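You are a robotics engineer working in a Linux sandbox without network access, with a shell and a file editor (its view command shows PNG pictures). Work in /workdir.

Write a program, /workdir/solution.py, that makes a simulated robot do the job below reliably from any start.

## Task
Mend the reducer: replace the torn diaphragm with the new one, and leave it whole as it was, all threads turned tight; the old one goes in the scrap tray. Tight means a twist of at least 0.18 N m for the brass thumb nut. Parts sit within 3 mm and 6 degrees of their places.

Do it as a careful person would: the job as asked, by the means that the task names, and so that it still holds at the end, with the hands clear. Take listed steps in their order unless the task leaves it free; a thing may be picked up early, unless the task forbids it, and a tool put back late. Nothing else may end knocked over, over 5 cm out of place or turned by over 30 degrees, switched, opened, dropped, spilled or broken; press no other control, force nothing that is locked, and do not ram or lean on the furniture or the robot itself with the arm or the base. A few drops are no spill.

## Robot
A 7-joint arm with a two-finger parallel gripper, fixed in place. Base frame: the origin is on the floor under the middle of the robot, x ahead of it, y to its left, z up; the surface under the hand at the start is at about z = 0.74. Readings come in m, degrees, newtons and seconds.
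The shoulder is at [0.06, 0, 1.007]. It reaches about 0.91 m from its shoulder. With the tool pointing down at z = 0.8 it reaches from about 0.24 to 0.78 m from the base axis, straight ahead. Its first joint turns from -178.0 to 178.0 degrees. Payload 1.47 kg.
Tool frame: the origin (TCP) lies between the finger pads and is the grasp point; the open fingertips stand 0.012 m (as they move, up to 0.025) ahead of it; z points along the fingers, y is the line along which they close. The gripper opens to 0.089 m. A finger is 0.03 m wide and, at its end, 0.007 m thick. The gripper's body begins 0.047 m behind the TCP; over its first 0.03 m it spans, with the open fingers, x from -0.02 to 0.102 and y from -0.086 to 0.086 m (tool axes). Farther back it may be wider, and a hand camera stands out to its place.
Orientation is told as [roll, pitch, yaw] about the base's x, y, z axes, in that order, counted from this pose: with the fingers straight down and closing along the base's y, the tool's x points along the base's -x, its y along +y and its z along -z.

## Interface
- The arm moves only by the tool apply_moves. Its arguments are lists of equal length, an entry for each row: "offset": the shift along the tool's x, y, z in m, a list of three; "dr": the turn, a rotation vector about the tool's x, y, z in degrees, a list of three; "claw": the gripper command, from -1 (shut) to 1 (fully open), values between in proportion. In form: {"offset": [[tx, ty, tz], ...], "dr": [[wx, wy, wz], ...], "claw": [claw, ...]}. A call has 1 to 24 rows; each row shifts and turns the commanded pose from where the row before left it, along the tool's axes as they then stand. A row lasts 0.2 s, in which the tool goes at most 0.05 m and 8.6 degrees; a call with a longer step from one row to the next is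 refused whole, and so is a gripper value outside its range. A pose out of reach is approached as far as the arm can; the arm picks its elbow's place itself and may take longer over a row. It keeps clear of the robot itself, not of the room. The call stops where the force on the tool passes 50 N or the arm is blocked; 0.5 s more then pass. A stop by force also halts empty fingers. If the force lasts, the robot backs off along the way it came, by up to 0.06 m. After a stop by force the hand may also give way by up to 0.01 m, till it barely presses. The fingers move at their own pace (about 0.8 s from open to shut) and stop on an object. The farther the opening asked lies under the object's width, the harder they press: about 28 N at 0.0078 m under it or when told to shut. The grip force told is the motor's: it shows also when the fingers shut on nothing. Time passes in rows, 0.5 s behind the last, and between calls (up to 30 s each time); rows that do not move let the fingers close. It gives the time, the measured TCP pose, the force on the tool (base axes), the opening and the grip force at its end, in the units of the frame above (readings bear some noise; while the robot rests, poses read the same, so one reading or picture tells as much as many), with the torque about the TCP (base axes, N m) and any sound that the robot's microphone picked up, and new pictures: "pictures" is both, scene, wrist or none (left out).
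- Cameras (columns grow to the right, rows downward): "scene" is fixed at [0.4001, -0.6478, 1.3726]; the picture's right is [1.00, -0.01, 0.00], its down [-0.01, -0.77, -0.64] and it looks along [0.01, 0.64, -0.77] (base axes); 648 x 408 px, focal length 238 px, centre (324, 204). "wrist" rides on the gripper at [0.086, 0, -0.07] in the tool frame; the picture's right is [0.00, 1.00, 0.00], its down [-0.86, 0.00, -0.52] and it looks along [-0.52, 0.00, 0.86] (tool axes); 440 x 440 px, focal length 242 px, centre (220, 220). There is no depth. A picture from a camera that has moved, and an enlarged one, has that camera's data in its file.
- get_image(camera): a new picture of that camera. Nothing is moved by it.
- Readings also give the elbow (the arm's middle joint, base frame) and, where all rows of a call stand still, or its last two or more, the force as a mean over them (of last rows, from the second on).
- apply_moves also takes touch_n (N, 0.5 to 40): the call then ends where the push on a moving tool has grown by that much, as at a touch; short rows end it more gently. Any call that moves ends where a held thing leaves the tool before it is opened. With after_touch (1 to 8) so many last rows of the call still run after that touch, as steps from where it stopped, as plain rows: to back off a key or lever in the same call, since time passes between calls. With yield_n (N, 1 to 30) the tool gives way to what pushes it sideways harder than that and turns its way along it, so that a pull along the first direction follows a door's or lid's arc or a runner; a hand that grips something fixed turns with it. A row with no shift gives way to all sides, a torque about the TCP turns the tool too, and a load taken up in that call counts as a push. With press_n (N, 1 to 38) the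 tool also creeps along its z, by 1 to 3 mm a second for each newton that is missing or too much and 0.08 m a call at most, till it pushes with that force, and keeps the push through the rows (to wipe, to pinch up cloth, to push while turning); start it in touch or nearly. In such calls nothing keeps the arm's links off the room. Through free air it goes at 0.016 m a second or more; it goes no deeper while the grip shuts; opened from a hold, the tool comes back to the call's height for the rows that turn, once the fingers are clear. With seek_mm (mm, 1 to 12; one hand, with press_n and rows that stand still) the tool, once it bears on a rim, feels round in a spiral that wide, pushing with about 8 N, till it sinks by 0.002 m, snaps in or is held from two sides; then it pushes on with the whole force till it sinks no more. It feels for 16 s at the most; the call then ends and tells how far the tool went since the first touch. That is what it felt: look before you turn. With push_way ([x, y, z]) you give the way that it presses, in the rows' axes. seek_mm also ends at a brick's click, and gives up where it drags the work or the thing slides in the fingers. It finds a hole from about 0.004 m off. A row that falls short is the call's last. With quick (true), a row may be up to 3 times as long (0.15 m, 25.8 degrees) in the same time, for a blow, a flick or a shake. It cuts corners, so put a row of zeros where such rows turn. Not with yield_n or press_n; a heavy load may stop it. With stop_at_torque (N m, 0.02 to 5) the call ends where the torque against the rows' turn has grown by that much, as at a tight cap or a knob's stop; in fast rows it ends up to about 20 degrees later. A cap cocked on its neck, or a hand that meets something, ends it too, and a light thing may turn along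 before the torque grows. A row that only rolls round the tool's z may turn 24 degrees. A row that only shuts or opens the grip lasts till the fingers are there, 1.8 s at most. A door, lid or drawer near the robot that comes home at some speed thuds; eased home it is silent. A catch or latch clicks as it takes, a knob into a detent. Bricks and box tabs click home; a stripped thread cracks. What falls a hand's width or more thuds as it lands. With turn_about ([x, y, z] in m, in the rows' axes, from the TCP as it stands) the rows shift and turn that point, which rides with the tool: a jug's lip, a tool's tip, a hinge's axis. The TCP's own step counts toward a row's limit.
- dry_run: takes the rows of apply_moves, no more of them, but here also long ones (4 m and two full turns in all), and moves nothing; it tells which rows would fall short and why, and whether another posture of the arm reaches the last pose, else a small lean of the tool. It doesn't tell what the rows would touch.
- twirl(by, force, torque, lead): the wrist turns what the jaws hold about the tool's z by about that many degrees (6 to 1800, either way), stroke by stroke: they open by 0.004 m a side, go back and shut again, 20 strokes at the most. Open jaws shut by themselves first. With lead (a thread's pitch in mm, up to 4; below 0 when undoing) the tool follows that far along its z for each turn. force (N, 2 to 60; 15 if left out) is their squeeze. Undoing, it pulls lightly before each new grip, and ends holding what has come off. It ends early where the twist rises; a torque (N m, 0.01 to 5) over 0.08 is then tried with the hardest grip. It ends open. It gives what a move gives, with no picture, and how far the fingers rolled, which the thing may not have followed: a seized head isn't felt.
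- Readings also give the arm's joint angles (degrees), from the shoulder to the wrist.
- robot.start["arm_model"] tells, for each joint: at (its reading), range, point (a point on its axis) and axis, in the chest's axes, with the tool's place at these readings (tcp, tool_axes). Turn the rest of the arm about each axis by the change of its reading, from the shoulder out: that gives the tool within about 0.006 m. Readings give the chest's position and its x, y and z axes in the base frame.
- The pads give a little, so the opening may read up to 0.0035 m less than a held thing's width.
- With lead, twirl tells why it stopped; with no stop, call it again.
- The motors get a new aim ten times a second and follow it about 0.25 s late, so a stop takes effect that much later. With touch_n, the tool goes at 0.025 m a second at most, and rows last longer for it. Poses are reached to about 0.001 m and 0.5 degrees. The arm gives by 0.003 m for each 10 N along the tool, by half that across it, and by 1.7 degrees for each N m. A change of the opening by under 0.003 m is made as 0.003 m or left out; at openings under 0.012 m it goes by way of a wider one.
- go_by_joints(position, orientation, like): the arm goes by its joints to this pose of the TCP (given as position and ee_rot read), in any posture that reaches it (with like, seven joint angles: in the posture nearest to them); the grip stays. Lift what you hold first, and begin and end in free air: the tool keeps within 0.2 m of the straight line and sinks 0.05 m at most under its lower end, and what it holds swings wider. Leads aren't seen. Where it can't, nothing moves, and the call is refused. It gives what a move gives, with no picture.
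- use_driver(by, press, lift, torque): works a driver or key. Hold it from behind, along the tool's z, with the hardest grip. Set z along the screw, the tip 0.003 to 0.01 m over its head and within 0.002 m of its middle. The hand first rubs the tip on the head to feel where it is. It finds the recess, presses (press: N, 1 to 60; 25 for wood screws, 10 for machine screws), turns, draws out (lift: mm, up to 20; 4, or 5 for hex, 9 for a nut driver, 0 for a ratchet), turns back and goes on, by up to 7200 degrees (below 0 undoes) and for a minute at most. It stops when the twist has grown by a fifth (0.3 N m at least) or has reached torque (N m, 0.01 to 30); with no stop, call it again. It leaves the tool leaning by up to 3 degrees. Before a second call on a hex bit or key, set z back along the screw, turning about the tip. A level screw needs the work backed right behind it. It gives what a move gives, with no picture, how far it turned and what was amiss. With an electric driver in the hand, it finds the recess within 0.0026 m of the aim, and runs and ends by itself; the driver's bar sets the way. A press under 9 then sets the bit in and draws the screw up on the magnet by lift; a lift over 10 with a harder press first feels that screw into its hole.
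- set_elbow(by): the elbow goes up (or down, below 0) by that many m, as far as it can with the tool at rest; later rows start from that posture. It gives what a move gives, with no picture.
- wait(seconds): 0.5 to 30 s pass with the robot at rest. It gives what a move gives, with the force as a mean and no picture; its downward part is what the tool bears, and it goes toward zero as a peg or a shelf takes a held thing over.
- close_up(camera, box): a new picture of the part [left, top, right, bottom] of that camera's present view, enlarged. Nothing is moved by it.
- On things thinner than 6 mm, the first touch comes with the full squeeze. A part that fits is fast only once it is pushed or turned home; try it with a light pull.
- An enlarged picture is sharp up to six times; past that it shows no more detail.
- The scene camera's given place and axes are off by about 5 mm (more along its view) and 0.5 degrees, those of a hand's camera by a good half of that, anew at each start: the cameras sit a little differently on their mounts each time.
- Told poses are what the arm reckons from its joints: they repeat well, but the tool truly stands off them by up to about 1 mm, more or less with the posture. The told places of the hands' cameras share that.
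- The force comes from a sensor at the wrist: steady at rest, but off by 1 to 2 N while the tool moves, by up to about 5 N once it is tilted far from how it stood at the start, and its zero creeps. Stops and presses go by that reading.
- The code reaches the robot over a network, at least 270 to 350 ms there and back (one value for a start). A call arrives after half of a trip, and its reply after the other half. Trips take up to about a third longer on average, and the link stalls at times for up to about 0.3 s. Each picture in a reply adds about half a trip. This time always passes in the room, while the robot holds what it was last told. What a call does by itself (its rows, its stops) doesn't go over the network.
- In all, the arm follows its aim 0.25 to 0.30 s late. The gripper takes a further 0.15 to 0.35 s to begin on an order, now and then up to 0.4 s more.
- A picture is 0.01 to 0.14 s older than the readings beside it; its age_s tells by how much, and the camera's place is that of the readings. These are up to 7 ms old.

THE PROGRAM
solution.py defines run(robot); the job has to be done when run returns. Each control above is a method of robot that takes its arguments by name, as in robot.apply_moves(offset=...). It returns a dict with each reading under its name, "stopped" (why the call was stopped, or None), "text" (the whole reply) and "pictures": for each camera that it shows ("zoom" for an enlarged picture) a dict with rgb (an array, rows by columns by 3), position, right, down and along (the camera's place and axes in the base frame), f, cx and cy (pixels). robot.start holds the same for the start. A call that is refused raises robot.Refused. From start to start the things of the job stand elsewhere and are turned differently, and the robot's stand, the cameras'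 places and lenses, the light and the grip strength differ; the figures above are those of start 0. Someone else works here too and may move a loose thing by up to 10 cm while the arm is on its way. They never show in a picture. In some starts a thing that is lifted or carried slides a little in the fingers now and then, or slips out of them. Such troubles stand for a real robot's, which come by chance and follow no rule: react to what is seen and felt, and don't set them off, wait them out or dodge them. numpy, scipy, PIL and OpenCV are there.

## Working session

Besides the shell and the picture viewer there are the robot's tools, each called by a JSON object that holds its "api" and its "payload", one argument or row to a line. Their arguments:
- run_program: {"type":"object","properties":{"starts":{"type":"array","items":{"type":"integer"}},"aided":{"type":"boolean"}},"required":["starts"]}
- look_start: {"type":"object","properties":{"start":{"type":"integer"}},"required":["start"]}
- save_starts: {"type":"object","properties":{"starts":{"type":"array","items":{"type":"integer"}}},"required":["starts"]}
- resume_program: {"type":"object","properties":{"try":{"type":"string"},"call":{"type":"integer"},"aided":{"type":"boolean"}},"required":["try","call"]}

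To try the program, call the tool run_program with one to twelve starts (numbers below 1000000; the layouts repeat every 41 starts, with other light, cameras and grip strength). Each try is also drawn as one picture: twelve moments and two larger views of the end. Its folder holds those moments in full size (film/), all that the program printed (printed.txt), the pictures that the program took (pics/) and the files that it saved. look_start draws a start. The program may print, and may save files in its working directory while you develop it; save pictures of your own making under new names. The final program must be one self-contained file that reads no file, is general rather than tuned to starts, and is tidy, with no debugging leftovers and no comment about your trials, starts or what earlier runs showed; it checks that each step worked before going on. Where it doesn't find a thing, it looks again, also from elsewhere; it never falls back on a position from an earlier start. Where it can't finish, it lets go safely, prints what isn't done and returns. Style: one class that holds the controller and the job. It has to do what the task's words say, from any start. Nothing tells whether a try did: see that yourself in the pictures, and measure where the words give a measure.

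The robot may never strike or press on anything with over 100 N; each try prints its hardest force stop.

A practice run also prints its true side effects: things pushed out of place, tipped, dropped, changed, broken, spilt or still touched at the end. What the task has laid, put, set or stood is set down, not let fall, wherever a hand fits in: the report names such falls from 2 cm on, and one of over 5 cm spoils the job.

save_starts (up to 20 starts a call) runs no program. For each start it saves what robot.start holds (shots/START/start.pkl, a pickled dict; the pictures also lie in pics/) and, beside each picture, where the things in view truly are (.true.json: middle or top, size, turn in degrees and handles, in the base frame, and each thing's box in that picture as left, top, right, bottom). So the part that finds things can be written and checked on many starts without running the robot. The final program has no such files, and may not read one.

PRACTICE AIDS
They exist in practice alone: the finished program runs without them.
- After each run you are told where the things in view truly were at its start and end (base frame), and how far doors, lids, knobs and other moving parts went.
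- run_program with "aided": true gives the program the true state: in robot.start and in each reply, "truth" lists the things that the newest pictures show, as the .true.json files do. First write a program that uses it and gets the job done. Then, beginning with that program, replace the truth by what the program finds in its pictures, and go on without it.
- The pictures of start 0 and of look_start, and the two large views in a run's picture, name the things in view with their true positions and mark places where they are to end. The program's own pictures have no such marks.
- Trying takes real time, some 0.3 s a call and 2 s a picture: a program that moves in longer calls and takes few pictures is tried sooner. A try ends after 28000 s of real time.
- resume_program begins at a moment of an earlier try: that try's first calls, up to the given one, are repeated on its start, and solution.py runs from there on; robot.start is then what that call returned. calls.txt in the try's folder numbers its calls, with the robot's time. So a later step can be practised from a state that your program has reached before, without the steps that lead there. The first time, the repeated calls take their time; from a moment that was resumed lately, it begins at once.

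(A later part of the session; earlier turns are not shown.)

{"api": "run_program", "payload": {
  "starts": [1003,2017,3111,4242,5309,6478,7555,8620,9731,10888,11902,13050]
}}

```text
start 1003: the program ran to its end; ended at 1657 s after 696 calls; force stops 0; side effects: none; picture: runs/036_start1003/film.png
truly, at the start (base frame, m): diaphragm middle [0.606, 0.417, 0.751], turned -102.0 degrees; reducer cover middle [0.673, 0.2, 0.827], turned -90.0 degrees; brass thumb nut middle [0.72, 0.2, 0.817], turned -90.0 degrees; brass thumb nut middle [0.63, 0.252, 0.817], turned -90.0 degrees; brass thumb nut middle [0.63, 0.148, 0.817], turned -90.0 degrees; torn diaphragm middle [0.673, 0.2, 0.809], turned -90.0 degrees; scrap top [0.704, 0.01, 0.744], turned -80.0 degrees; nozzle set box middle [0.415, -0.44, 0.757], turned 3.0 degrees
truly, at the end (base frame, m): diaphragm middle [0.674, 0.2, 0.809], turned -90.0 degrees; reducer cover middle [0.672, 0.199, 0.827], turned -90.0 degrees; brass thumb nut middle [0.72, 0.2, 0.817], turned 99.0 degrees; brass thumb nut middle [0.63, 0.252, 0.817], turned 104.0 degrees; brass thumb nut middle [0.63, 0.148, 0.817], turned 110.0 degrees; torn diaphragm middle [0.717, -0.004, 0.755], turned -104.0 degrees; scrap top [0.704, 0.01, 0.744], turned -80.0 degrees; scrap tray middle [0.704, 0.01, 0.757], turned -80.0 degrees; reducer leaflet middle [1.024, 0.115, 0.873], turned -80.0 degrees
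truly, parts that move: brown carton left top flap turns from 90 (shut) to 0 (open) degrees: 0 at the start, 0 to 0 on the way, 0 at the end; brown carton front top flap turns from 90 (shut) to 0 (open) degrees: 0 at the start, 0 to 0 on the way, 0 at the end
Trying again: the new diaphragm slipped out of the fingers.
The far thumb nut is tightened to 0.29 N m.
The left thumb nut is tightened to 0.30 N m.
The right thumb nut is tightened to 0.29 N m.
The diaphragm is replaced and the reducer is whole and tight.

start 2017: the program ran to its end; ended at 1888 s after 805 calls; force stops 0; side effects: none; picture: runs/036_start2017/film.png
truly, at the start (base frame, m): diaphragm middle [0.373, -0.556, 0.751], turned 112.0 degrees; reducer cover middle [0.2, -0.673, 0.827], turned -180.0 degrees; brass thumb nut middle [0.2, -0.72, 0.817], turned -180.0 degrees; brass thumb nut middle [0.252, -0.63, 0.817], turned -180.0 degrees; brass thumb nut middle [0.148, -0.63, 0.817], turned -180.0 degrees; torn diaphragm middle [0.2, -0.673, 0.809], turned -180.0 degrees; scrap top [0.0, -0.705, 0.744], turned 170.0 degrees
truly, at the end (base frame, m): diaphragm middle [0.189, -0.654, 0.809], turned 60.0 degrees; reducer cover middle [0.2, -0.673, 0.827], turned 180.0 degrees; brass thumb nut middle [0.2, -0.72, 0.817], turned -102.0 degrees; brass thumb nut middle [0.252, -0.63, 0.817], turned 4.0 degrees; brass thumb nut middle [0.148, -0.63, 0.817], turned 24.0 degrees; torn diaphragm middle [-0.002, -0.706, 0.755], turned 166.0 degrees; scrap top [-0.006, -0.705, 0.744], turned 170.0 degrees; scrap tray middle [-0.006, -0.705, 0.757], turned 170.0 degrees; reducer leaflet middle [0.146, -0.961, 0.873], turned 179.0 degrees
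Trying again: the left thumb nut slipped out of the fingers.
The far thumb nut is tightened to 0.31 N m.
The left thumb nut is tightened to 0.34 N m.
The right thumb nut is tightened to 0.28 N m.
The diaphragm is replaced and the reducer is whole and tight.

start 3111: the program ran to its end; ended at 1704 s after 751 calls; force stops 0; side effects: none; picture: runs/036_start3111/film.png
truly, at the start (base frame, m): diaphragm middle [0.658, 0.232, 0.751], turned -43.0 degrees; reducer cover middle [0.723, 0.05, 0.827], turned -90.0 degrees; brass thumb nut middle [0.77, 0.05, 0.817], turned -90.0 degrees; brass thumb nut middle [0.68, 0.102, 0.817], turned -90.0 degrees; brass thumb nut middle [0.68, -0.002, 0.817], turned -90.0 degrees; torn diaphragm middle [0.723, 0.05, 0.809], turned -90.0 degrees; scrap top [0.766, -0.146, 0.744], turned -85.0 degrees
truly, at the end (base frame, m): diaphragm middle [0.723, 0.05, 0.809], turned -90.0 degrees; reducer cover middle [0.723, 0.05, 0.827], turned -90.0 degrees; brass thumb nut middle [0.77, 0.05, 0.817], turned -19.0 degrees; brass thumb nut middle [0.68, 0.102, 0.817], turned 116.0 degrees; brass thumb nut middle [0.68, -0.002, 0.817], turned 107.0 degrees; torn diaphragm middle [0.774, -0.161, 0.755], turned -108.0 degrees; scrap top [0.766, -0.146, 0.744], turned -85.0 degrees; scrap tray middle [0.766, -0.146, 0.757], turned -85.0 degrees; reducer leaflet middle [1.031, 0.035, 0.873], turned -100.0 degrees; temperature sensor middle [0.69, 0.434, 0.765], turned -90.0 degrees
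truly, parts that move: brown carton front top flap turns from 90 (shut) to 0 (open) degrees: 0 at the start, 0 to 0 on the way, 0 at the end
The far thumb nut is tightened to 0.32 N m.
The left thumb nut is tightened to 0.29 N m.
The right thumb nut is tightened to 0.33 N m.
The diaphragm is replaced and the reducer is whole and tight.

start 4242: the program ran to its end; ended at 1579 s after 663 calls; force stops 0; side effects: none; picture: runs/036_start4242/film.png
truly, at the start (base frame, m): diaphragm middle [0.606, 0.417, 0.751], turned -102.0 degrees; reducer cover middle [0.673, 0.2, 0.827], turned -90.0 degrees; brass thumb nut middle [0.72, 0.2, 0.817], turned -90.0 degrees; brass thumb nut middle [0.63, 0.252, 0.817], turned -90.0 degrees; brass thumb nut middle [0.63, 0.148, 0.817], turned -90.0 degrees; torn diaphragm middle [0.673, 0.2, 0.809], turned -90.0 degrees; scrap top [0.704, 0.01, 0.744], turned -80.0 degrees; nozzle set box middle [0.415, -0.44, 0.757], turned 3.0 degrees
truly, at the end (base frame, m): diaphragm middle [0.673, 0.2, 0.809], turned -90.0 degrees; reducer cover middle [0.673, 0.2, 0.827], turned -90.0 degrees; brass thumb nut middle [0.72, 0.2, 0.817], turned 101.0 degrees; brass thumb nut middle [0.63, 0.252, 0.817], turned 103.0 degrees; brass thumb nut middle [0.63, 0.148, 0.817], turned 90.0 degrees; torn diaphragm middle [0.718, -0.005, 0.755], turned -103.0 degrees; scrap top [0.704, 0.01, 0.744], turned -80.0 degrees; scrap tray middle [0.704, 0.01, 0.757], turned -80.0 degrees; reducer leaflet middle [1.024, 0.115, 0.873], turned -80.0 degrees
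The far thumb nut is tightened to 0.32 N m.
The left thumb nut is tightened to 0.28 N m.
The right thumb nut is tightened to 0.28 N m.
The diaphragm is replaced and the reducer is whole and tight.

start 5309: the program ran to its end; ended at 1864 s after 800 calls; force stops 0; side effects: none; picture: runs/036_start5309/film.png
truly, at the start (base frame, m): diaphragm middle [0.79, 0.251, 0.751], turned -42.0 degrees; reducer cover middle [0.723, 0.0, 0.827], turned -90.0 degrees; brass thumb nut middle [0.77, 0.0, 0.817], turned -90.0 degrees; brass thumb nut middle [0.68, 0.052, 0.817], turned -90.0 degrees; brass thumb nut middle [0.68, -0.052, 0.817], turned -90.0 degrees; torn diaphragm middle [0.723, 0.0, 0.809], turned -90.0 degrees; scrap top [0.704, -0.192, 0.744], turned -84.0 degrees
truly, at the end (base frame, m): diaphragm middle [0.724, 0.0, 0.809], turned -90.0 degrees; reducer cover middle [0.723, 0.0, 0.827], turned -90.0 degrees; brass thumb nut middle [0.77, 0.0, 0.817], turned -3.0 degrees; brass thumb nut middle [0.68, 0.052, 0.817], turned 113.0 degrees; brass thumb nut middle [0.68, -0.052, 0.817], turned 107.0 degrees; torn diaphragm middle [0.714, -0.207, 0.755], turned -106.0 degrees; scrap top [0.705, -0.192, 0.744], turned -84.0 degrees; scrap tray middle [0.705, -0.192, 0.757], turned -84.0 degrees; reducer leaflet middle [1.036, -0.018, 0.873], turned -92.0 degrees; temperature sensor middle [0.69, 0.384, 0.765], turned -90.0 degrees
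The far thumb nut is tightened to 0.28 N m.
The left thumb nut is tightened to 0.31 N m.
The right thumb nut is tightened to 0.29 N m.
The diaphragm is replaced and the reducer is whole and tight.

start 6478: the program ran to its end; ended at 472 s after 228 calls; force stops 0; side effects: none; picture: runs/036_start6478/film.png
truly, at the start (base frame, m): diaphragm middle [0.589, -0.194, 0.751], turned -73.0 degrees; reducer cover middle [0.546, -0.405, 0.827], turned -135.0 degrees; brass thumb nut middle [0.58, -0.438, 0.817], turned -135.0 degrees; brass thumb nut middle [0.553, -0.338, 0.817], turned -135.0 degrees; brass thumb nut middle [0.479, -0.412, 0.817], turned -135.0 degrees; torn diaphragm middle [0.546, -0.405, 0.809], turned -135.0 degrees; scrap top [0.456, -0.61, 0.744], turned -144.0 degrees
truly, at the end (base frame, m): 
Trying again: the far thumb nut slipped out of the fingers.
Trying again: the fingers missed the far thumb nut.
Trying again: something is in the way of the far thumb nut.
Trying again: something is in the way of the far thumb nut.
Trying again: the fingers missed the far thumb nut.
Trying again: something is in the way of the far thumb nut.
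Trying again: something is in the way of the far thumb nut.
Stopped: something is in the way of the far thumb nut. Not done: take off the far thumb nut, take off the left thumb nut, take off the right thumb nut, take off the cover, take off the spring seat, take off the spring, scrap the torn diaphragm, fit the new diaphragm, fit the spring seat, fit the spring, fit the cover, screw on the far thumb nut, screw on the left thumb nut, screw on the right thumb nut, tighten the far thumb nut, tighten the left thumb nut, tighten the right thumb nut.

start 7555: the program ran to its end; ended at 1540 s after 667 calls; force stops 0; side effects: none; picture: runs/036_start7555/film.png
truly, at the start (base frame, m): diaphragm middle [0.758, -0.265, 0.751], turned 77.0 degrees; reducer cover middle [0.546, -0.405, 0.827], turned -135.0 degrees; brass thumb nut middle [0.58, -0.438, 0.817], turned -135.0 degrees; brass thumb nut middle [0.553, -0.338, 0.817], turned -135.0 degrees; brass thumb nut middle [0.479, -0.412, 0.817], turned -135.0 degrees; torn diaphragm middle [0.546, -0.405, 0.809], turned -135.0 degrees; scrap top [0.411, -0.583, 0.744], turned -139.0 degrees
truly, at the end (base frame, m): diaphragm middle [0.526, -0.4, 0.809], turned 105.0 degrees; reducer cover middle [0.547, -0.405, 0.827], turned -135.0 degrees; brass thumb nut middle [0.58, -0.438, 0.817], turned 69.0 degrees; brass thumb nut middle [0.553, -0.338, 0.817], turned 70.0 degrees; brass thumb nut middle [0.479, -0.412, 0.817], turned 64.0 degrees; torn diaphragm middle [0.404, -0.593, 0.755], turned -155.0 degrees; scrap top [0.411, -0.583, 0.744], turned -139.0 degrees; scrap tray middle [0.411, -0.583, 0.757], turned -139.0 degrees; reducer leaflet middle [0.801, -0.623, 0.873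], turned -139.0 degrees; temperature sensor middle [0.795, -0.11, 0.765], turned -135.0 degrees
truly, parts that move: brown carton front top flap turns from 90 (shut) to 0 (open) degrees: 0 at the start, 0 to 0 on the way, 0 at the end; brown carton left top flap turns from 90 (shut) to 0 (open) degrees: 0 at the start, 0 to 0 on the way, 0 at the end; brown carton back top flap turns from 90 (shut) to 0 (open) degrees: 0 at the start, 0 to 0 on the way, 0 at the end
The far thumb nut is tightened to 0.32 N m.
The left thumb nut is tightened to 0.31 N m.
The right thumb nut is tightened to 0.30 N m.
The diaphragm is replaced and the reducer is whole and tight.

start 8620: the program ran to its end; ended at 1504 s after 658 calls; force stops 0; side effects: none; picture: runs/036_start8620/film.png
truly, at the start (base frame, m): diaphragm middle [0.598, 0.191, 0.751], turned 55.0 degrees; reducer cover middle [0.673, 0.0, 0.827], turned -90.0 degrees; brass thumb nut middle [0.72, 0.0, 0.817], turned -90.0 degrees; brass thumb nut middle [0.63, 0.052, 0.817], turned -90.0 degrees; brass thumb nut middle [0.63, -0.052, 0.817], turned -90.0 degrees; torn diaphragm middle [0.673, 0.0, 0.809], turned -90.0 degrees; scrap top [0.724, -0.195, 0.744], turned -75.0 degrees; nozzle set box middle [0.415, -0.64, 0.757], turned 3.0 degrees
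truly, at the end (base frame, m): diaphragm middle [0.654, 0.011, 0.809], turned 30.0 degrees; reducer cover middle [0.674, 0.0, 0.827], turned -90.0 degrees; brass thumb nut middle [0.72, 0.0, 0.817], turned 111.0 degrees; brass thumb nut middle [0.63, 0.052, 0.817], turned 113.0 degrees; brass thumb nut middle [0.63, -0.052, 0.817], turned 105.0 degrees; torn diaphragm middle [0.739, -0.21, 0.755], turned -107.0 degrees; scrap top [0.724, -0.195, 0.744], turned -74.0 degrees; scrap tray middle [0.724, -0.195, 0.757], turned -74.0 degrees; reducer leaflet middle [0.988, -0.079, 0.873], turned -88.0 degrees; temperature sensor middle [0.64, 0.384, 0.765], turned -90.0 degrees
The far thumb nut is tightened to 0.31 N m.
The left thumb nut is tightened to 0.31 N m.
The right thumb nut is tightened to 0.30 N m.
The diaphragm is replaced and the reducer is whole and tight.

start 9731: the program ran to its end; ended at 1642 s after 718 calls; force stops 0; side effects: none; picture: runs/036_start9731/film.png
truly, at the start (base frame, m): diaphragm middle [0.553, 0.171, 0.751], turned -81.0 degrees; reducer cover middle [0.673, 0.0, 0.827], turned -90.0 degrees; brass thumb nut middle [0.72, 0.0, 0.817], turned -90.0 degrees; brass thumb nut middle [0.63, 0.052, 0.817], turned -90.0 degrees; brass thumb nut middle [0.63, -0.052, 0.817], turned -90.0 degrees; torn diaphragm middle [0.673, 0.0, 0.809], turned -90.0 degrees; scrap top [0.696, -0.202, 0.744], turned -96.0 degrees; scrap tray middle [0.696, -0.202, 0.757], turned -96.0 degrees; nozzle set box middle [0.415, -0.64, 0.757], turned 3.0 degrees
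truly, at the end (base frame, m): diaphragm middle [0.672, 0.0, 0.809], turned -90.0 degrees; reducer cover middle [0.673, 0.0, 0.827], turned -90.0 degrees; brass thumb nut middle [0.72, 0.0, 0.817], turned 110.0 degrees; brass thumb nut middle [0.63, 0.052, 0.817], turned 115.0 degrees; brass thumb nut middle [0.63, -0.052, 0.817], turned 104.0 degrees; torn diaphragm middle [0.698, -0.211, 0.755], turned -108.0 degrees; scrap top [0.696, -0.202, 0.744], turned -96.0 degrees; scrap tray middle [0.696, -0.202, 0.757], turned -96.0 degrees; reducer leaflet middle [1.013, -0.055, 0.873], turned -109.0 degrees
Trying again: the new diaphragm slipped out of the fingers.
The far thumb nut is tightened to 0.28 N m.
The left thumb nut is tightened to 0.30 N m.
The right thumb nut is tightened to 0.31 N m.
The diaphragm is replaced and the reducer is whole and tight.

start 10888: the program ran to its end; ended at 1764 s after 758 calls; force stops 0; side effects: none; picture: runs/036_start10888/film.png
truly, at the start (base frame, m): diaphragm middle [0.635, 0.263, 0.751], turned -52.0 degrees; reducer cover middle [0.723, 0.05, 0.827], turned -90.0 degrees; brass thumb nut middle [0.77, 0.05, 0.817], turned -90.0 degrees; brass thumb nut middle [0.68, 0.102, 0.817], turned -90.0 degrees; brass thumb nut middle [0.68, -0.002, 0.817], turned -90.0 degrees; torn diaphragm middle [0.723, 0.05, 0.809], turned -90.0 degrees; scrap top [0.706, -0.158, 0.744], turned -84.0 degrees; scrap tray middle [0.706, -0.158, 0.757], turned -84.0 degrees
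truly, at the end (base frame, m): diaphragm middle [0.723, 0.049, 0.809], turned -90.0 degrees; reducer cover middle [0.723, 0.049, 0.827], turned -90.0 degrees; brass thumb nut middle [0.77, 0.05, 0.817], turned -20.0 degrees; brass thumb nut middle [0.68, 0.102, 0.817], turned 117.0 degrees; brass thumb nut middle [0.68, -0.002, 0.817], turned 108.0 degrees; torn diaphragm middle [0.717, -0.175, 0.755], turned -109.0 degrees; scrap top [0.706, -0.158, 0.744], turned -84.0 degrees; scrap tray middle [0.706, -0.158, 0.757], turned -84.0 degrees; reducer leaflet middle [1.067, 0.025, 0.873], turned -103.0 degrees; temperature sensor middle [0.69, 0.434, 0.765], turned -90.0 degrees
truly, parts that move: brown carton front top flap turns from 90 (shut) to 0 (open) degrees: 0 at the start, 0 to 0 on the way, 0 at the end; brown carton left top flap turns from 90 (shut) to 0 (open) degrees: 0 at the start, 0 to 0 on the way, 0 at the end
The far thumb nut is tightened to 0.31 N m.
The left thumb nut is tightened to 0.28 N m.
The right thumb nut is tightened to 0.29 N m.
The diaphragm is replaced and the reducer is whole and tight.

start 11902: the program ran to its end; ended at 1538 s after 667 calls; force stops 0; side effects: none; picture: runs/036_start11902/film.png
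truly, at the start (base frame, m): diaphragm middle [0.515, 0.164, 0.751], turned 14.0 degrees; reducer cover middle [0.673, 0.05, 0.827], turned -90.0 degrees; brass thumb nut middle [0.72, 0.05, 0.817], turned -90.0 degrees; brass thumb nut middle [0.63, 0.102, 0.817], turned -90.0 degrees; brass thumb nut middle [0.63, -0.002, 0.817], turned -90.0 degrees; torn diaphragm middle [0.673, 0.05, 0.809], turned -90.0 degrees; scrap top [0.68, -0.15, 0.744], turned -77.0 degrees; scrap tray middle [0.68, -0.15, 0.757], turned -77.0 degrees
truly, at the end (base frame, m): diaphragm middle [0.654, 0.062, 0.809], turned 30.0 degrees; reducer cover middle [0.674, 0.05, 0.827], turned -90.0 degrees; brass thumb nut middle [0.72, 0.05, 0.817], turned 114.0 degrees; brass thumb nut middle [0.63, 0.102, 0.817], turned 110.0 degrees; brass thumb nut middle [0.63, -0.002, 0.817], turned 108.0 degrees; torn diaphragm middle [0.695, -0.168, 0.755], turned -109.0 degrees; scrap top [0.68, -0.15, 0.744], turned -77.0 degrees; scrap tray middle [0.68, -0.15, 0.757], turned -77.0 degrees; reducer leaflet middle [0.957, 0.152, 0.873], turned -90.0 degrees; temperature sensor middle [0.64, 0.434, 0.765], turned -90.0 degrees
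truly, parts that move: brown carton front top flap turns from 90 (shut) to 0 (open) degrees: 0 at the start, 0 to 0 on the way, 0 at the end; brown carton left top flap turns from 90 (shut) to 0 (open) degrees: 0 at the start, 0 to 0 on the way, 0 at the end
The far thumb nut is tightened to 0.31 N m.
The left thumb nut is tightened to 0.30 N m.
The right thumb nut is tightened to 0.29 N m.
The diaphragm is replaced and the reducer is whole and tight.

start 13050: the program ran to its end; ended at 1542 s after 683 calls; force stops 0; side effects: none; picture: runs/036_start13050/film.png
truly, at the start (base frame, m): diaphragm middle [0.515, 0.164, 0.751], turned 14.0 degrees; reducer cover middle [0.673, 0.05, 0.827], turned -90.0 degrees; brass thumb nut middle [0.72, 0.05, 0.817], turned -90.0 degrees; brass thumb nut middle [0.63, 0.102, 0.817], turned -90.0 degrees; brass thumb nut middle [0.63, -0.002, 0.817], turned -90.0 degrees; torn diaphragm middle [0.673, 0.05, 0.809], turned -90.0 degrees; scrap top [0.68, -0.151, 0.744], turned -77.0 degrees; scrap tray middle [0.68, -0.151, 0.757], turned -77.0 degrees
truly, at the end (base frame, m): diaphragm middle [0.653, 0.061, 0.809], turned 30.0 degrees; reducer cover middle [0.673, 0.05, 0.827], turned -90.0 degrees; brass thumb nut middle [0.72, 0.05, 0.817], turned 117.0 degrees; brass thumb nut middle [0.63, 0.102, 0.817], turned 122.0 degrees; brass thumb nut middle [0.63, -0.002, 0.817], turned 109.0 degrees; torn diaphragm middle [0.696, -0.166, 0.755], turned -108.0 degrees; scrap top [0.68, -0.151, 0.744], turned -77.0 degrees; scrap tray middle [0.68, -0.151, 0.757], turned -77.0 degrees; reducer leaflet middle [0.957, 0.152, 0.873], turned -90.0 degrees
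truly, parts that move: brown carton front top flap turns from 90 (shut) to 0 (open) degrees: 0 at the start, 0 to 0 on the way, 0 at the end; brown carton left top flap turns from 90 (shut) to 0 (open) degrees: 0 at the start, 0 to 0 on the way, 0 at the end
Trying again: the new diaphragm slipped out of the fingers.
The far thumb nut is tightened to 0.29 N m.
The left thumb nut is tightened to 0.32 N m.
The right thumb nut is tightened to 0.30 N m.
The diaphragm is replaced and the reducer is whole and tight.
```

View /workdir/runs/036_start6478/film.png

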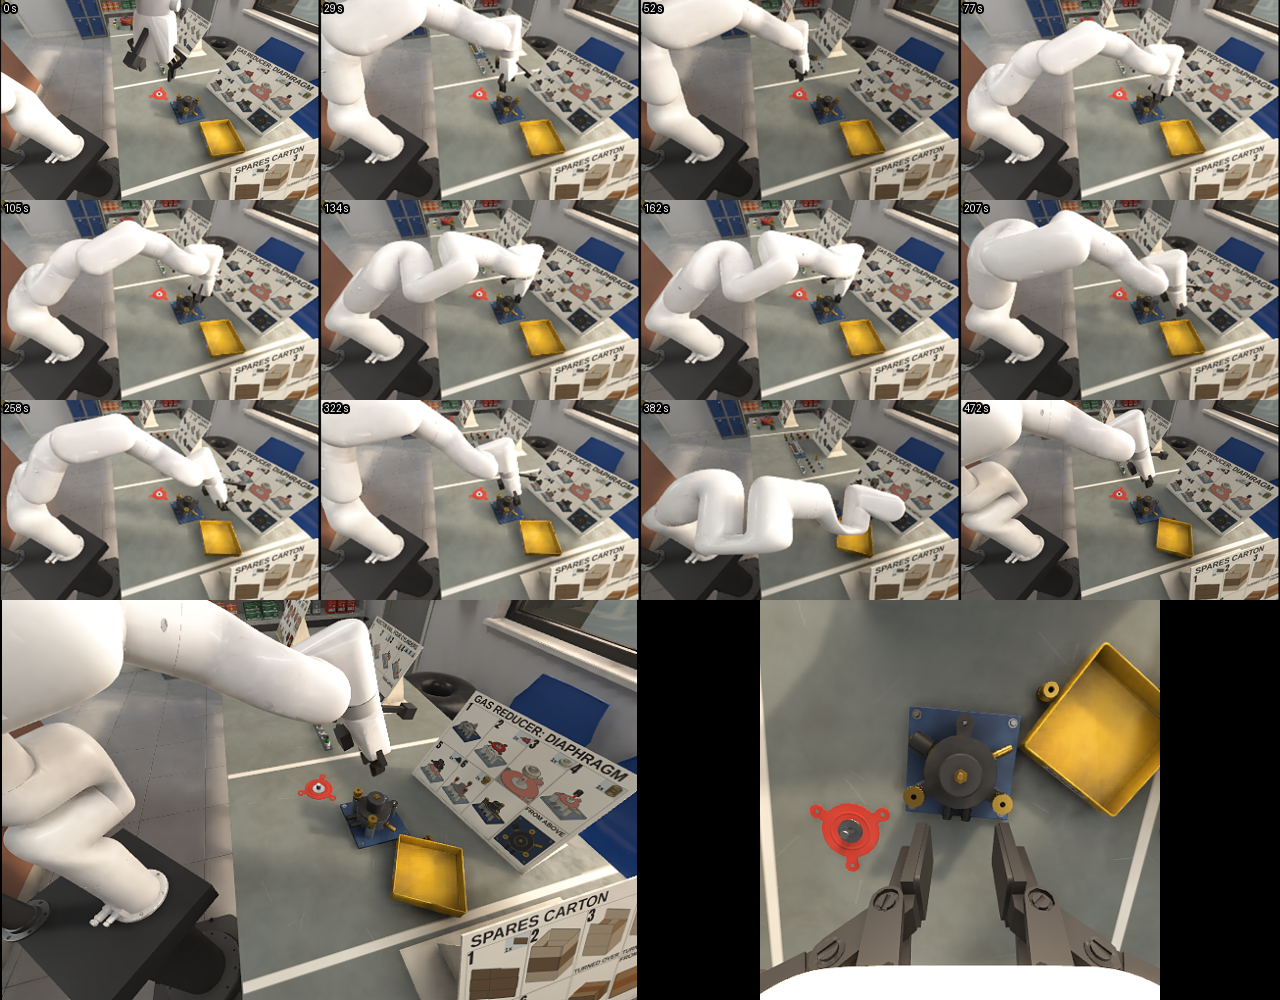

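```bash
cd /workdir && cp solution.py solution_v1.py && cp -r src src_v1 && ls runs/036_start6478/pics/*.png | xargs -n1 basename | tr '\n' ' '; sed -n '/def behind/,/^    def choose_place/p' solution.py
```

```text
000_scene.png 000_wrist.png 004_wrist.png 005_zoom.png 007_zoom.png 009_zoom.png 012_zoom.png 014_zoom.png 017_zoom.png 019_zoom.png 022_zoom.png 024_wrist.png 027_wrist.png 029_wrist.png 030_zoom.png 033_zoom.png 035_zoom.png 042_wrist.png 045_zoom.png 048_zoom.png 118_wrist.png 120_wrist.png 121_zoom.png 124_zoom.png 126_zoom.png 136_wrist.png 138_wrist.png 139_zoom.png 141_zoom.png 144_zoom.png 152_wrist.png 154_wrist.png 155_zoom.png 157_zoom.png 159_zoom.png 167_wrist.png 170_wrist.png 171_zoom.png 173_zoom.png 175_zoom.png 177_zoom.png 180_zoom.png 182_zoom.png 184_zoom.png 185_zoom.png 187_zoom.png 190_zoom.png 192_zoom.png 193_zoom.png 195_wrist.png 196_zoom.png 198_zoom.png 200_zoom.png 213_wrist.png 215_wrist.png 216_zoom.png 218_zoom.png 220_zoom.png 230_wrist.png 235_wrist.png 236_zoom.png 238_zoom.png 240_zoom.png 250_wrist.png 254_wrist.png 255_zoom.png 257_zoom.png 260_zoom.png     def behind(self, view, point):
        """The point of the bench that a view shows behind this one."""
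        return self.slid(self.pose(point), view.eye, self.bench - point[2])[:3, 3]

    def candidates(self, view, part):
        """Points of the bench, within reach, before which the view shows a patch like the part; likeliest first."""
        radius, cell = part.shape.solids[0][2], 0.002
        points, plan, seen = self.plan_view(view, self.base[:3, 3], 0.5, cell)
        score = self.spot_score(plan, seen, self.colours(part), 1.1 * radius / cell)
        from_robot = self.gaps(points, self.shoulder)
        score *= (from_robot > 0.24) & (from_robot < 0.85) & (self.gaps(points, self.base[:3, 3]) < 0.46)
        if "brass" in self.colours(part) and self.tray is not None:
            over_tray = self.apply(np.linalg.inv(self.tray), points + (view.eye - points) * 0.06)
            score *= abs(over_tray[..., :2]).max(axis=-1) > TRAY_SIDE / 2
        for other in self.others(part):
            if not self.on_stack(other):
                score *= self.gaps(points, self.behind(view, self.middle(other))) > 0.02
        found = self.peaks(score, points, 0.12, 1.5 * radius, 12)
        if part.pose is not None:
            found.sort(key=lambda entry: self.gap(entry[1], part.pose[:3, 3]) / 0.3 - entry[0])
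        return [point for _, point in found]

    def tumbles(self, view, part, point):
        """The poses on the line of sight to a point of the bench that match best, however the part lies."""
        shape = part.shape
        turns = [np.zeros(3)]
        for tilt in np.arange(22.5, 160, 22.5) if shape.topples else range(9, TOPPLED, 9):
            turns += list(tilt * self.circle(int(np.ceil(28 * np.sin(np.radians(tilt))))))
        highest = 0.115 if self.gap(point, self.base[:3, 3]) < 0.16 else 0.04
        spots = [self.slid(self.pose(point), view.eye, rise)
                 for rise in np.arange(0.002, highest, 0.012 if shape.period else 0.02)]
        centred = self.pose(-UP * np.mean(shape.solids[0][3:]))
        guesses = [spot @ self.pose(turn=turn) @ centred for spot in spots for turn in turns]
        image = self.edge_image(view, part, spots[0])
        return [pose for _, pose in self.match(view, image, part, guesses, 0.4 * shape.radius + 0.006, True)[:24]]

    def core(self, part):
        """The part without what is off its axis, and with its brass as a patch: it is found so in any pose."""
        shape = part.shape
        solids, bores = ([ring for ring in rings if ring[:2] == (0, 0)] for rings in (shape.solids, shape.bores))
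        blot = shape.blot or part.colour == "brass"
        return self.altered(part, shape=self.altered(shape, solids=solids, bores=[] if blot else bores, blot=blot))

    def resolve(self, views, part, point):
        """The pose and share of a part that lies anyhow before a point of the bench, from two views."""
        shape, core = part.shape, self.core(part)
        guesses = [self.slid(pose, views[0].eye, rise)
                   for pose in self.tumbles(views[0], core, point) for rise in np.arange(-0.018, 0.019, 0.006)]
        pose, _ = self.fit(views, core, guesses, 0.002, TUMBLED)
        if pose is None:
            return None, 0.0
        yaw = self.bearing((self.base if part.pose is None else part.pose)[:3, 0]) - self.bearing(pose[:3, 0])
        guesses = [pose @ self.pose(turn=UP * (yaw + turn)) for turn in (range(-60, 60, 2) if shape.period else [0])]
        if shape.topples:
            centre = UP * np.mean(shape.solids[0][3:])
            ends = [self.turned(self.pose(), centre, (flip, 0, 0)) for flip in (0, 180)]
            guesses = [pose @ end @ self.turned(self.pose(), centre, tip)
                       for end in ends for tip in [np.zeros(3), *15 * self.circle(6)]]
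        guesses = [guess for guess in guesses if self.lowest(part, guess) > self.bench - 0.005
                   and (part.kind != "spring" or self.tilt(guess) <= 90)]
        return self.settle(views, part, *self.fit(views, part, guesses, 0.001, LOOSE))

    def examine(self, part, point):
        """The pose of the part if it lies, in whatever way, in line with a point of the bench; else None."""
        shape, core = part.shape, self.core(part)
        view = self.look(point, 1.3 * shape.radius + 0.035)
        pose, share = self.fit([view], core, self.tumbles(view, core, point), 0.001, TUMBLED)
        if share < 0.9 * LEAST_SHARE or not self.has_colour([view], part, pose):
            return None
        centre = self.apply(pose, UP * np.mean(shape.solids[0][3:]))
        away = self.gap(centre, self.base[:3, 3])
        above = self.vantage(centre + UP * 0.02, 0.22 if away < 0.3 else 0.36)  # Tall things may stand far out.
        side = above[:3, 1] @ (centre - self.base[:3, 3]) * (1 if away < 0.15 else -1)
        aside = above[:3, 1] * np.copysign(0.13, side)
        views = []
        for tool in (above, self.pose(aside) @ above):
            self.travel(tool)
            views.append(self.look(centre, shape.radius + 0.04))
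        pose, share = self.resolve(views, part, self.behind(views[0], centre))
        if share < shape.sure or not self.has_colour(views, part, pose) or self.is_taken(part, pose):
            return None
        return self.raised(pose, max(0.0, self.bench - self.lowest(part, pose)))

    def locate(self, part, lean=0.0):
        """Find a part wherever it is. Returns the pose to grip it in, with the open hand over it."""
        stands = part.pose is not None and not part.astray and self.tilt(part.pose) < 8
        if stands and (grasp := self.measure(part, lean)) is not None:
            return grasp
        for aim in self.search_points(part.pose):
            lookout = self.vantage(aim, 0.33)
            self.travel(lookout, FULL_OPENING)
            view = self.look()
            self.map_bench(view)
            kinds = [part.kind] + ["seat"] * (part.kind == "seat with spring")
            for point, kind in product(self.candidates(view, part)[:6], kinds):
                if self.gap(self.tool[:3, 3], lookout[:3, 3]) > 0.01:
                    self.travel(lookout)
                pose = self.examine(self.altered(part, kind=kind, shape=SHAPES[kind]), point)
                if pose is not None:
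                    part.kind, part.shape, part.pose, part.astray = kind, SHAPES[kind], pose, False
                    return self.approach(part, lean)
        raise Setback(f"the {part.name} was not found")

    def sits_at(self, part, pose, within=0.0022):
        miss = part.pose[:3, 3] - pose[:3, 3]
        return np.hypot(*miss[:2]) < within and abs(miss[2]) < min(within, 0.004) and self.tilt(part.pose) < 3

    # ---------------------------------------------------------------- handling parts

    def grasp_pose(self, part, pose, heading, lean):
        """The tool pose that has the pads on the band of a part in this pose."""
        shape, angle = part.shape, np.radians(lean)
        band = self.apply(pose, UP * shape.band)
        tool = self.hand(band, heading, lean)
        if self.tilt(pose) < TOPPLED:
            tool = self.turned(tool, band, self.turn_between(UP, pose[:3, 2]))
            depth = shape.band - shape.tips
        else:
            depth = min(band[2] - self.lowest(part, pose) - 0.002, 0.015)
        slope = abs(np.sin(angle)) + 1e-9
        aside = np.clip(PAD_HALF_WIDTH - depth / slope, 0, 0.01)  # Leaning pads reach deepest with one corner.
        back = TIP_AHEAD + ((PAD_HALF_WIDTH - aside) * slope - depth) / np.cos(angle)
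        return tool @ self.pose((np.copysign(aside, lean), 0, -back))

    def choose_grasp(self, part, pose, lean):
        """The best grasp of a part in this pose, leaning so much or more.

        A part that has fallen over is best gripped leaning away from its top, so that it can be turned
        far. Where things are in the way, the hand may lean otherwise or grip with the edge of its pads.
        """
        headings, options = self.outward(pose[:3, 3]) + np.arange(-90, 91, 15), []
        if self.tilt(pose) > TOPPLED:
            lean, on_side = 0, self.tilt(pose) < 180 - TOPPLED
            if on_side:
                headings = self.bearing(pose[:3, 2]) + np.array([0, 180])
            options = [(more / 5 - 6, heading, LEAST_LEAN + more)
                       for heading in headings[:1 if on_side else None] for more in (0, 5, 10, 15)]
        for heading in headings:
            for more in range(0, 46, 2):
                if self.within_reach(self.grasp_pose(part, pose, heading, lean + more)):
                    options.append((more / 10, heading, lean + more))
                    options += [(3 + abs(extra) / 10, heading, lean + more + extra) for extra in (12, 24, 36, -12, -24)]
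                    break
        best, lowest = None, np.inf
        for (cost, heading, lean), offset in product(options, (0, -0.01, 0.01)):
            grasp = self.grasp_pose(part, pose, heading, lean)
            grasp[:3, 3] += offset * np.cross(UP, grasp[:3, 1])
            beyond_tips = self.apply(np.linalg.inv(grasp) @ pose, UP * part.shape.band)[2] - TIP_AHEAD
            cost += 300 * abs(offset) + 20000 * max(0.0, beyond_tips - 0.0005)
            cost += 20 * sum(np.allclose(grasp, other, atol=0.2) for other in part.blocked)
            if cost < lowest and (cost := cost + self.strain(grasp, part)) < lowest:
                best, lowest = grasp, cost
        if best is None:
            raise Setback(f"the {part.name} is out of reach")
        return best

    def approach(self, part, lean):
        """Bring the open hand over a part. Returns the grasp that it is lined up for."""
        grasp = self.choose_grasp(part, part.pose, lean)
        way = part.pose[:3, 2] if self.tilt(part.pose) < TOPPLED else 1.3 * UP
        try:
            self.travel(self.pose(way * (part.shape.height - part.shape.tips + 0.015)) @ grasp,
                        part.shape.width + FINGER_PLAY)
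        except Setback:
            part.blocked.append(grasp)
            raise
        return grasp

    def facing(self, target):
        """The held part's target, turned as suits the wrist best where the part's symmetry allows."""
        turn = self.outward(target[:3, 3]) - self.heading(self.tool_for(target))
        if period := self.held.shape.period:
            turn = period * round(turn / period)
        return self.turned(target, target[:3, 3], UP * turn)

    def tool_for(self, target, height=0.0):
        """The tool pose that brings the held part to this height over target."""
        return self.raised(target, height) @ np.linalg.inv(self.in_hand)

    def height_over(self, target):
        return (self.tool @ self.in_hand)[2, 3] - target[2, 3]

    def grip(self, part):
        """Shut the fingers on a part, which centres it between them and squares it with the pads."""
        self.set_opening(part.grip_opening)
        if not -0.0058 < self.opening - part.shape.width < 0.002:
            self.set_opening(max(self.opening, part.shape.width) + FINGER_PLAY)
            part.astray = True
            part.blocked.append(self.tool)
            raise Setback(f"the fingers missed the {part.name}")
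        in_hand = np.linalg.inv(self.tool) @ part.pose
        band, axis = self.apply(in_hand, UP * part.shape.band), in_hand[:3, 2]
        squared = self.turned(in_hand, band, self.turn_between(axis, axis * (1, 0, 1)))
        self.in_hand = self.pose((0, -band[1], 0)) @ squared
        self.held, part.blocked = part, []

    def release(self, play=FINGER_PLAY):
        part, self.held = self.held, None
        part.pose = self.tool @ self.in_hand
        self.set_opening(part.shape.width + play)

    def easing(self, rest):
        """The shift that gives way to a sideways push on the hand, rest being the force without it."""
        push = (self.force - rest) * (1, 1, 0)
        return self.pose(np.clip(push * SIDE_GIVE, -0.001, 0.001) * (np.linalg.norm(push) > 0.8))

    def reach_down(self, part, grasp):
        """Lower the open fingers round a part, giving up if they meet anything short of its band."""
        if not self.move(grasp, 0.004, touch_n=4):
            short = self.tool[2, 3] - grasp[2, 3]
            self.move(self.raised(self.tool, 0.001))
            if short > max(0.002, part.shape.band - part.shape.tips - 0.002):
                part.blocked.append(grasp)
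                raise Setback(f"something is in the way of the {part.name}")

    def pick(self, part, grasp):
        """Grip a part from where locate left the hand, and ease it clear of the reducer."""
        self.reach_down(part, grasp)
        rest = self.force
        self.grip(part)
        if self.gap(part.pose[:3, 3], self.base[:3, 3]) > 0.1:
            return
        self.feel()
        for stage in range(4):
            self.move(self.raised(self.easing(rest) @ self.tool, 0.004), 0.001, rest=True)
            if rest[2] - self.force[2] > 16:
                self.release()
                raise Setback(f"the {part.name} is stuck")
            if part.kind == "cover" and stage < 2:
                self.note(self.robot.wait(seconds=6))  # A diaphragm that clings to the cover sinks back.
        if (clear := self.hover(self.tool))[2, 3] > self.tool[2, 3]:
            self.move(clear, 0.008)

    def check_grip(self):
        """See how the part sits in the fingers: it may have swung, spun or sunk, and rubber is squashed.

        One picture hardly tells sinking from a shift aside; sinking is taken as the likelier.
        """
        part, expected = self.held, self.tool @ self.in_hand
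        band = self.apply(expected, UP * part.shape.band)
        view = self.look(self.middle(part, expected), part.shape.radius + 0.02)
        swings = range(-36, 37, 3) if part.shape.topples else range(-15, 16, 3)
        spins = range(-25, 26, 2) if part.shape.period else []
        guesses = [self.turned(expected, band, turn)
                   for turn in (*np.outer(swings, self.tool[:3, 1]), *np.outer(spins, expected[:3, 2]))]
        squashes = [1.0]
        if part.kind == "diaphragm":
            squashes = self.opening / part.shape.width + np.array([0, -0.02, 0.02, 0.04])
        best = 0.0
        for squash, sink in (*product(squashes, [0]), *product(squashes[:1], (0.005, 0.009, 0.013))):
            squeeze = self.tool @ np.diag([1, squash, 1, 1]) @ np.linalg.inv(self.tool)
            pose, share = self.fit([view], part, list(self.raised(squeeze, -sink) @ guesses),
                                   0.002 if sink else 0.008, PINCHED, self.tool[:3, :3])
            merit = share - 40 * self.gap(self.apply(pose, UP * part.shape.band), band) - 0.07 * bool(sink)
            if share > LEAST_SHARE and merit > best:
                found = np.linalg.inv(squeeze @ self.tool) @ pose
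                turn = Rotation.align_vectors(found[:3, :3].T, np.eye(3))[0].as_rotvec(degrees=True)
                best, self.in_hand = merit, self.pose(found[:3, 3], turn)

    def lower(self, target):
        """Lower the held part till it bears, at about the target. Returns how far above that it stopped."""
        rest = self.force
        for _ in range(30):
            left, push = self.height_over(target), self.force - rest
            if push[2] > 1.5 + min(1.5 * np.hypot(*push[:2]), 5) or left < -0.003:
                break
            stage = 0.002 if push[2] > 0.8 else np.clip(left + 0.001, 0.0015, 0.003)
            self.move(self.raised(self.easing(rest) @ self.tool, -stage), 0.001, rest=True)
        return self.height_over(target)

    def set_down(self, target):
        """Lower the held part at target till it or a fingertip touches, and let go."""
        def grounded():
            tool = self.tool_for(target)
            return self.raised(tool, np.clip(self.intrusions(tool, self.held, 0).max(), -0.012, 0.012))

        self.carry(self.raised(grounded(), 0.014))
        self.check_grip()
        if not LEAST_LEAN - 3 < self.lean(self.tool_for(target)) < MOST_LEAN + 3:
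            target = self.tool @ self.in_hand
            target = self.raised(target, self.bench - self.lowest(self.held, target))
        if self.move(self.raised(grounded(), 0.006), 0.004, touch_n=4):
            self.move(self.raised(self.tool, -0.009), 0.001, touch_n=3)
        if self.tool[2, 3] > grounded()[2, 3] + 0.007:
            raise Setback(f"something is in the way under the {self.held.name}")
        self.release()

    def choose_place(self, part):
```

```bash
cd /workdir && cat > mp.py <<'E'
import sys,cv2,glob,numpy as np
d='runs/'+sys.argv[1]; sz=int(sys.argv[2]); n=int(sys.argv[3]); ims=[]
for a in sys.argv[4:]:
    f=glob.glob(f'{d}/pics/{int(a):03d}_*.png')[0]
    im=cv2.resize(cv2.imread(f),(sz,sz),interpolation=cv2.INTER_AREA); cv2.putText(im,a,(3,15),0,0.55,(0,0,255),2); ims.append(im)
while len(ims)%n: ims.append(np.zeros_like(ims[0]))
cv2.imwrite('pics/a.png',np.vstack([np.hstack(ims[i:i+n]) for i in range(0,len(ims),n)]))
E
python3 mp.py 036_start6478 320 5 118 120 124 126 136 141 144 152 157 159 167 198 213 218 230 238 250 254 257 260; sed -n 108,135p runs/036_start6478/calls.txt | tr '\n' ';'; cat dev.py | head -120
```

```text
108 233.7 s get_image;109 236.1 s apply_moves;110 236.5 s get_image;111 237.5 s close_up;112 240.5 s apply_moves;113 240.9 s close_up;114 243.4 s apply_moves;115 243.7 s close_up;116 247.5 s apply_moves;117 252.6 s apply_moves;118 254.4 s apply_moves;119 255.5 s apply_moves;120 257.9 s apply_moves;121 260.6 s apply_moves;122 260.9 s get_image;123 263.4 s apply_moves;124 263.7 s get_image;125 264.7 s close_up;126 267.5 s apply_moves;127 267.9 s close_up;128 269.8 s apply_moves;129 270.2 s close_up;130 274.4 s apply_moves;131 278.6 s apply_moves;132 280.5 s apply_moves;133 281.6 s apply_moves;134 284.0 s apply_moves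;135 286.4 s apply_moves;

import pickle, sys, time, traceback
TN={'nut':'brass thumb nut','cover':'reducer cover','spring':'reducer spring','seat':'spring seat','seat with spring':'spring seat'}
class Spy:
    def __init__(s,robot,log): s.r=robot; s.log=log; s.start=robot.start; s.Refused=robot.Refused; s.n=0; s.truth=None; s.t=0
    def __getattr__(s,name):
        def call(**k):
            o=getattr(s.r,name)(**k); s.n+=1
            if o.get('truth') is not None: s.truth=o['truth']
            if 'position' in o:
                s.last=o
                s.t=o['t']; f=sys._getframe(1); st=[]
                while f and len(st)<2:
                    if f.f_code.co_name not in('follow','move','set_opening'): st.append(f.f_code.co_name)
                    f=f.f_back
                ex={a:b for a,b in o.items() if not a.startswith(('joints allow','stopped in')) and a not in('mean force','t','position','ee_rot','ft_force','moment','width','grip_force','joint angles','stopped','text','pictures','truth','elbow','chest position','chest axes','arm_model')}
                s.log('  M%d t%.0f %s p%s r%s F%s Mz%.2f w%.4f g%.0f j%s %s %s'%(s.n,o['t'],'<'.join(st),o['position'],o['ee_rot'],o['ft_force'],o['moment'][2],o['width'],o['grip_force'],[int(o['joint angles'][i]) for i in (2,4,6)],'STOP '+o['stopped'][:60] if o['stopped'] else '','EXTRA '+str(ex)[:200] if ex else ''))
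            return o
        return call
def r1(v,k=1000): return np.round(np.array(v,float)*k,1).tolist()
class Dev(ReducerJob):
    def __init__(s,robot):
        s.f=open('log.txt','w',buffering=1); s.k=0
        super().__init__(Spy(robot,s.log))
    def log(s,*a): print(*a,file=s.f)
    def true(s,part,pose):
        name=TN.get(part.kind) or ('diaphragm' if part.colour=='red' else 'torn diaphragm')
        ts=[t for t in s.robot.truth or [] if t['name']==name]
        if not ts: return ''
        best=None
        for t in ts:
            for k in (0,120,240):
                c=s.apply(pose@s.pose(turn=UP*k),[.0128 if part.shape.period else 0,0,.0075 if 'seat' in part.kind else part.shape.height/2]); d=c-t['centre']
                if best is None or np.linalg.norm(d)<np.linalg.norm(best[0]): best=(d,t,k)
        d,t,k=best
        return 'ERR %s'%r1(s.pose(turn=-UP*s.heading(s.tool))[:3,:3]@d)+(' yaw %.1f'%s.wrap(s.bearing(pose[:3,0])+k-t['yaw']-90) if part.shape.period else '')+' ttilt %s z%s'%(t['tilt'],t['foot_top_z'])
    def fit(s,views,part,guesses,reach,slack,frame=None):
        t0=time.process_time(); pose,share=super().fit(views,part,guesses,reach,slack,frame); s.k+=1
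        if pose is None: return pose,share
        who=sys._getframe(1).f_code.co_name
        txt='F%d %s %s sh %.2f p%s tilt %.1f %s cpu%.1f'%(s.k,who,part.kind,share,r1(pose[:3,3]),s.tilt(pose),s.true(part,pose),time.process_time()-t0)
        if frame is not None and s.held:
            a=np.linalg.inv(s.tool)@pose; b=UP*part.shape.band
            txt+=' band %s d %s rot %s'%(r1(s.apply(a,b)),r1(s.apply(a,b)-s.apply(s.in_hand,b)),r1(Rotation.align_vectors((a[:3,:3]@s.in_hand[:3,:3].T).T,np.eye(3))[0].as_rotvec(degrees=True),1))
        s.log(txt)
        if who!='calibrate' or s.k%3==0:
            vs=[{**vars(v),'rgb':cv2.imencode('.png',np.clip(v.rgb*.8+.5,0,255).astype(np.uint8))[1],'load':v.load and (vars(v.load[0]),v.load[1])} for v in views]
            pickle.dump(dict(views=vs,kind=part.kind,colour=getattr(part,'colour','brass'),guesses=guesses,reach=reach,slack=slack,frame=frame,pose=pose,share=share,truth=s.robot.truth,who=who,in_hand=s.in_hand,base=s.base),open('F%03d.pkl'%s.k,'wb'))
        return pose,share
    def is_taken(s,part,pose):
        r=super().is_taken(part,pose)
        if r: s.log('TAKEN',part.name)
        return r
    def has_colour(s,view,part,pose):
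        r=super().has_colour(view,part,pose)
        if not r: s.log('NOCOLOUR',part.name)
        return r
    def lose_load(s):
        part=s.held; s.note(s.robot.wait(seconds=2)); s.robot.get_image(camera='scene'); p=s.tool@s.in_hand
        s.log('SLIP c%d'%s.robot.n,part.name,'at',r1(s.apply(np.linalg.inv(s.base),p[:3,3])),s.true(part,p),'w',s.opening); super().lose_load()
    def tighten(s,nut):
        def yaw():
            t=[t for t in s.robot.get_image(camera='wrist').get('truth') or [] if t['name']=='brass thumb nut' and s.gap(t['centre'],nut.home[:3,3])<.01]
            return t[0]['yaw'] if t else None
        super().tighten(nut); s.log('YAW',nut.name,yaw(),'lean',s.stroke_room(nut)[0])
    def calibrate(s):
        r=super().calibrate(); s.log('CAL',r,r1(s.mount[:3]),r1(s.mount[3:6],57.3),r1(s.mount[6],100),'base',r1(s.base[:3,3]),'r %.3f'%s.gap(s.base[:3,3],s.shoulder)); return r
    def attempt(s,method,arguments,**k):
        s.log('STEP',method.__name__,arguments.name,'call',s.robot.n,'t',s.robot.t)
        def m(*a):
            try: return method(*a)
            except Trouble as e: s.log('SETBACK',e,'call',s.robot.n); raise
        return super().attempt(m,arguments,**k)
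def run(robot):
    j=Dev(robot)
    try: j.run()
    except Exception: j.log(traceback.format_exc()); print(traceback.format_exc()[-900:])
    j.log('END t',j.robot.t)
```

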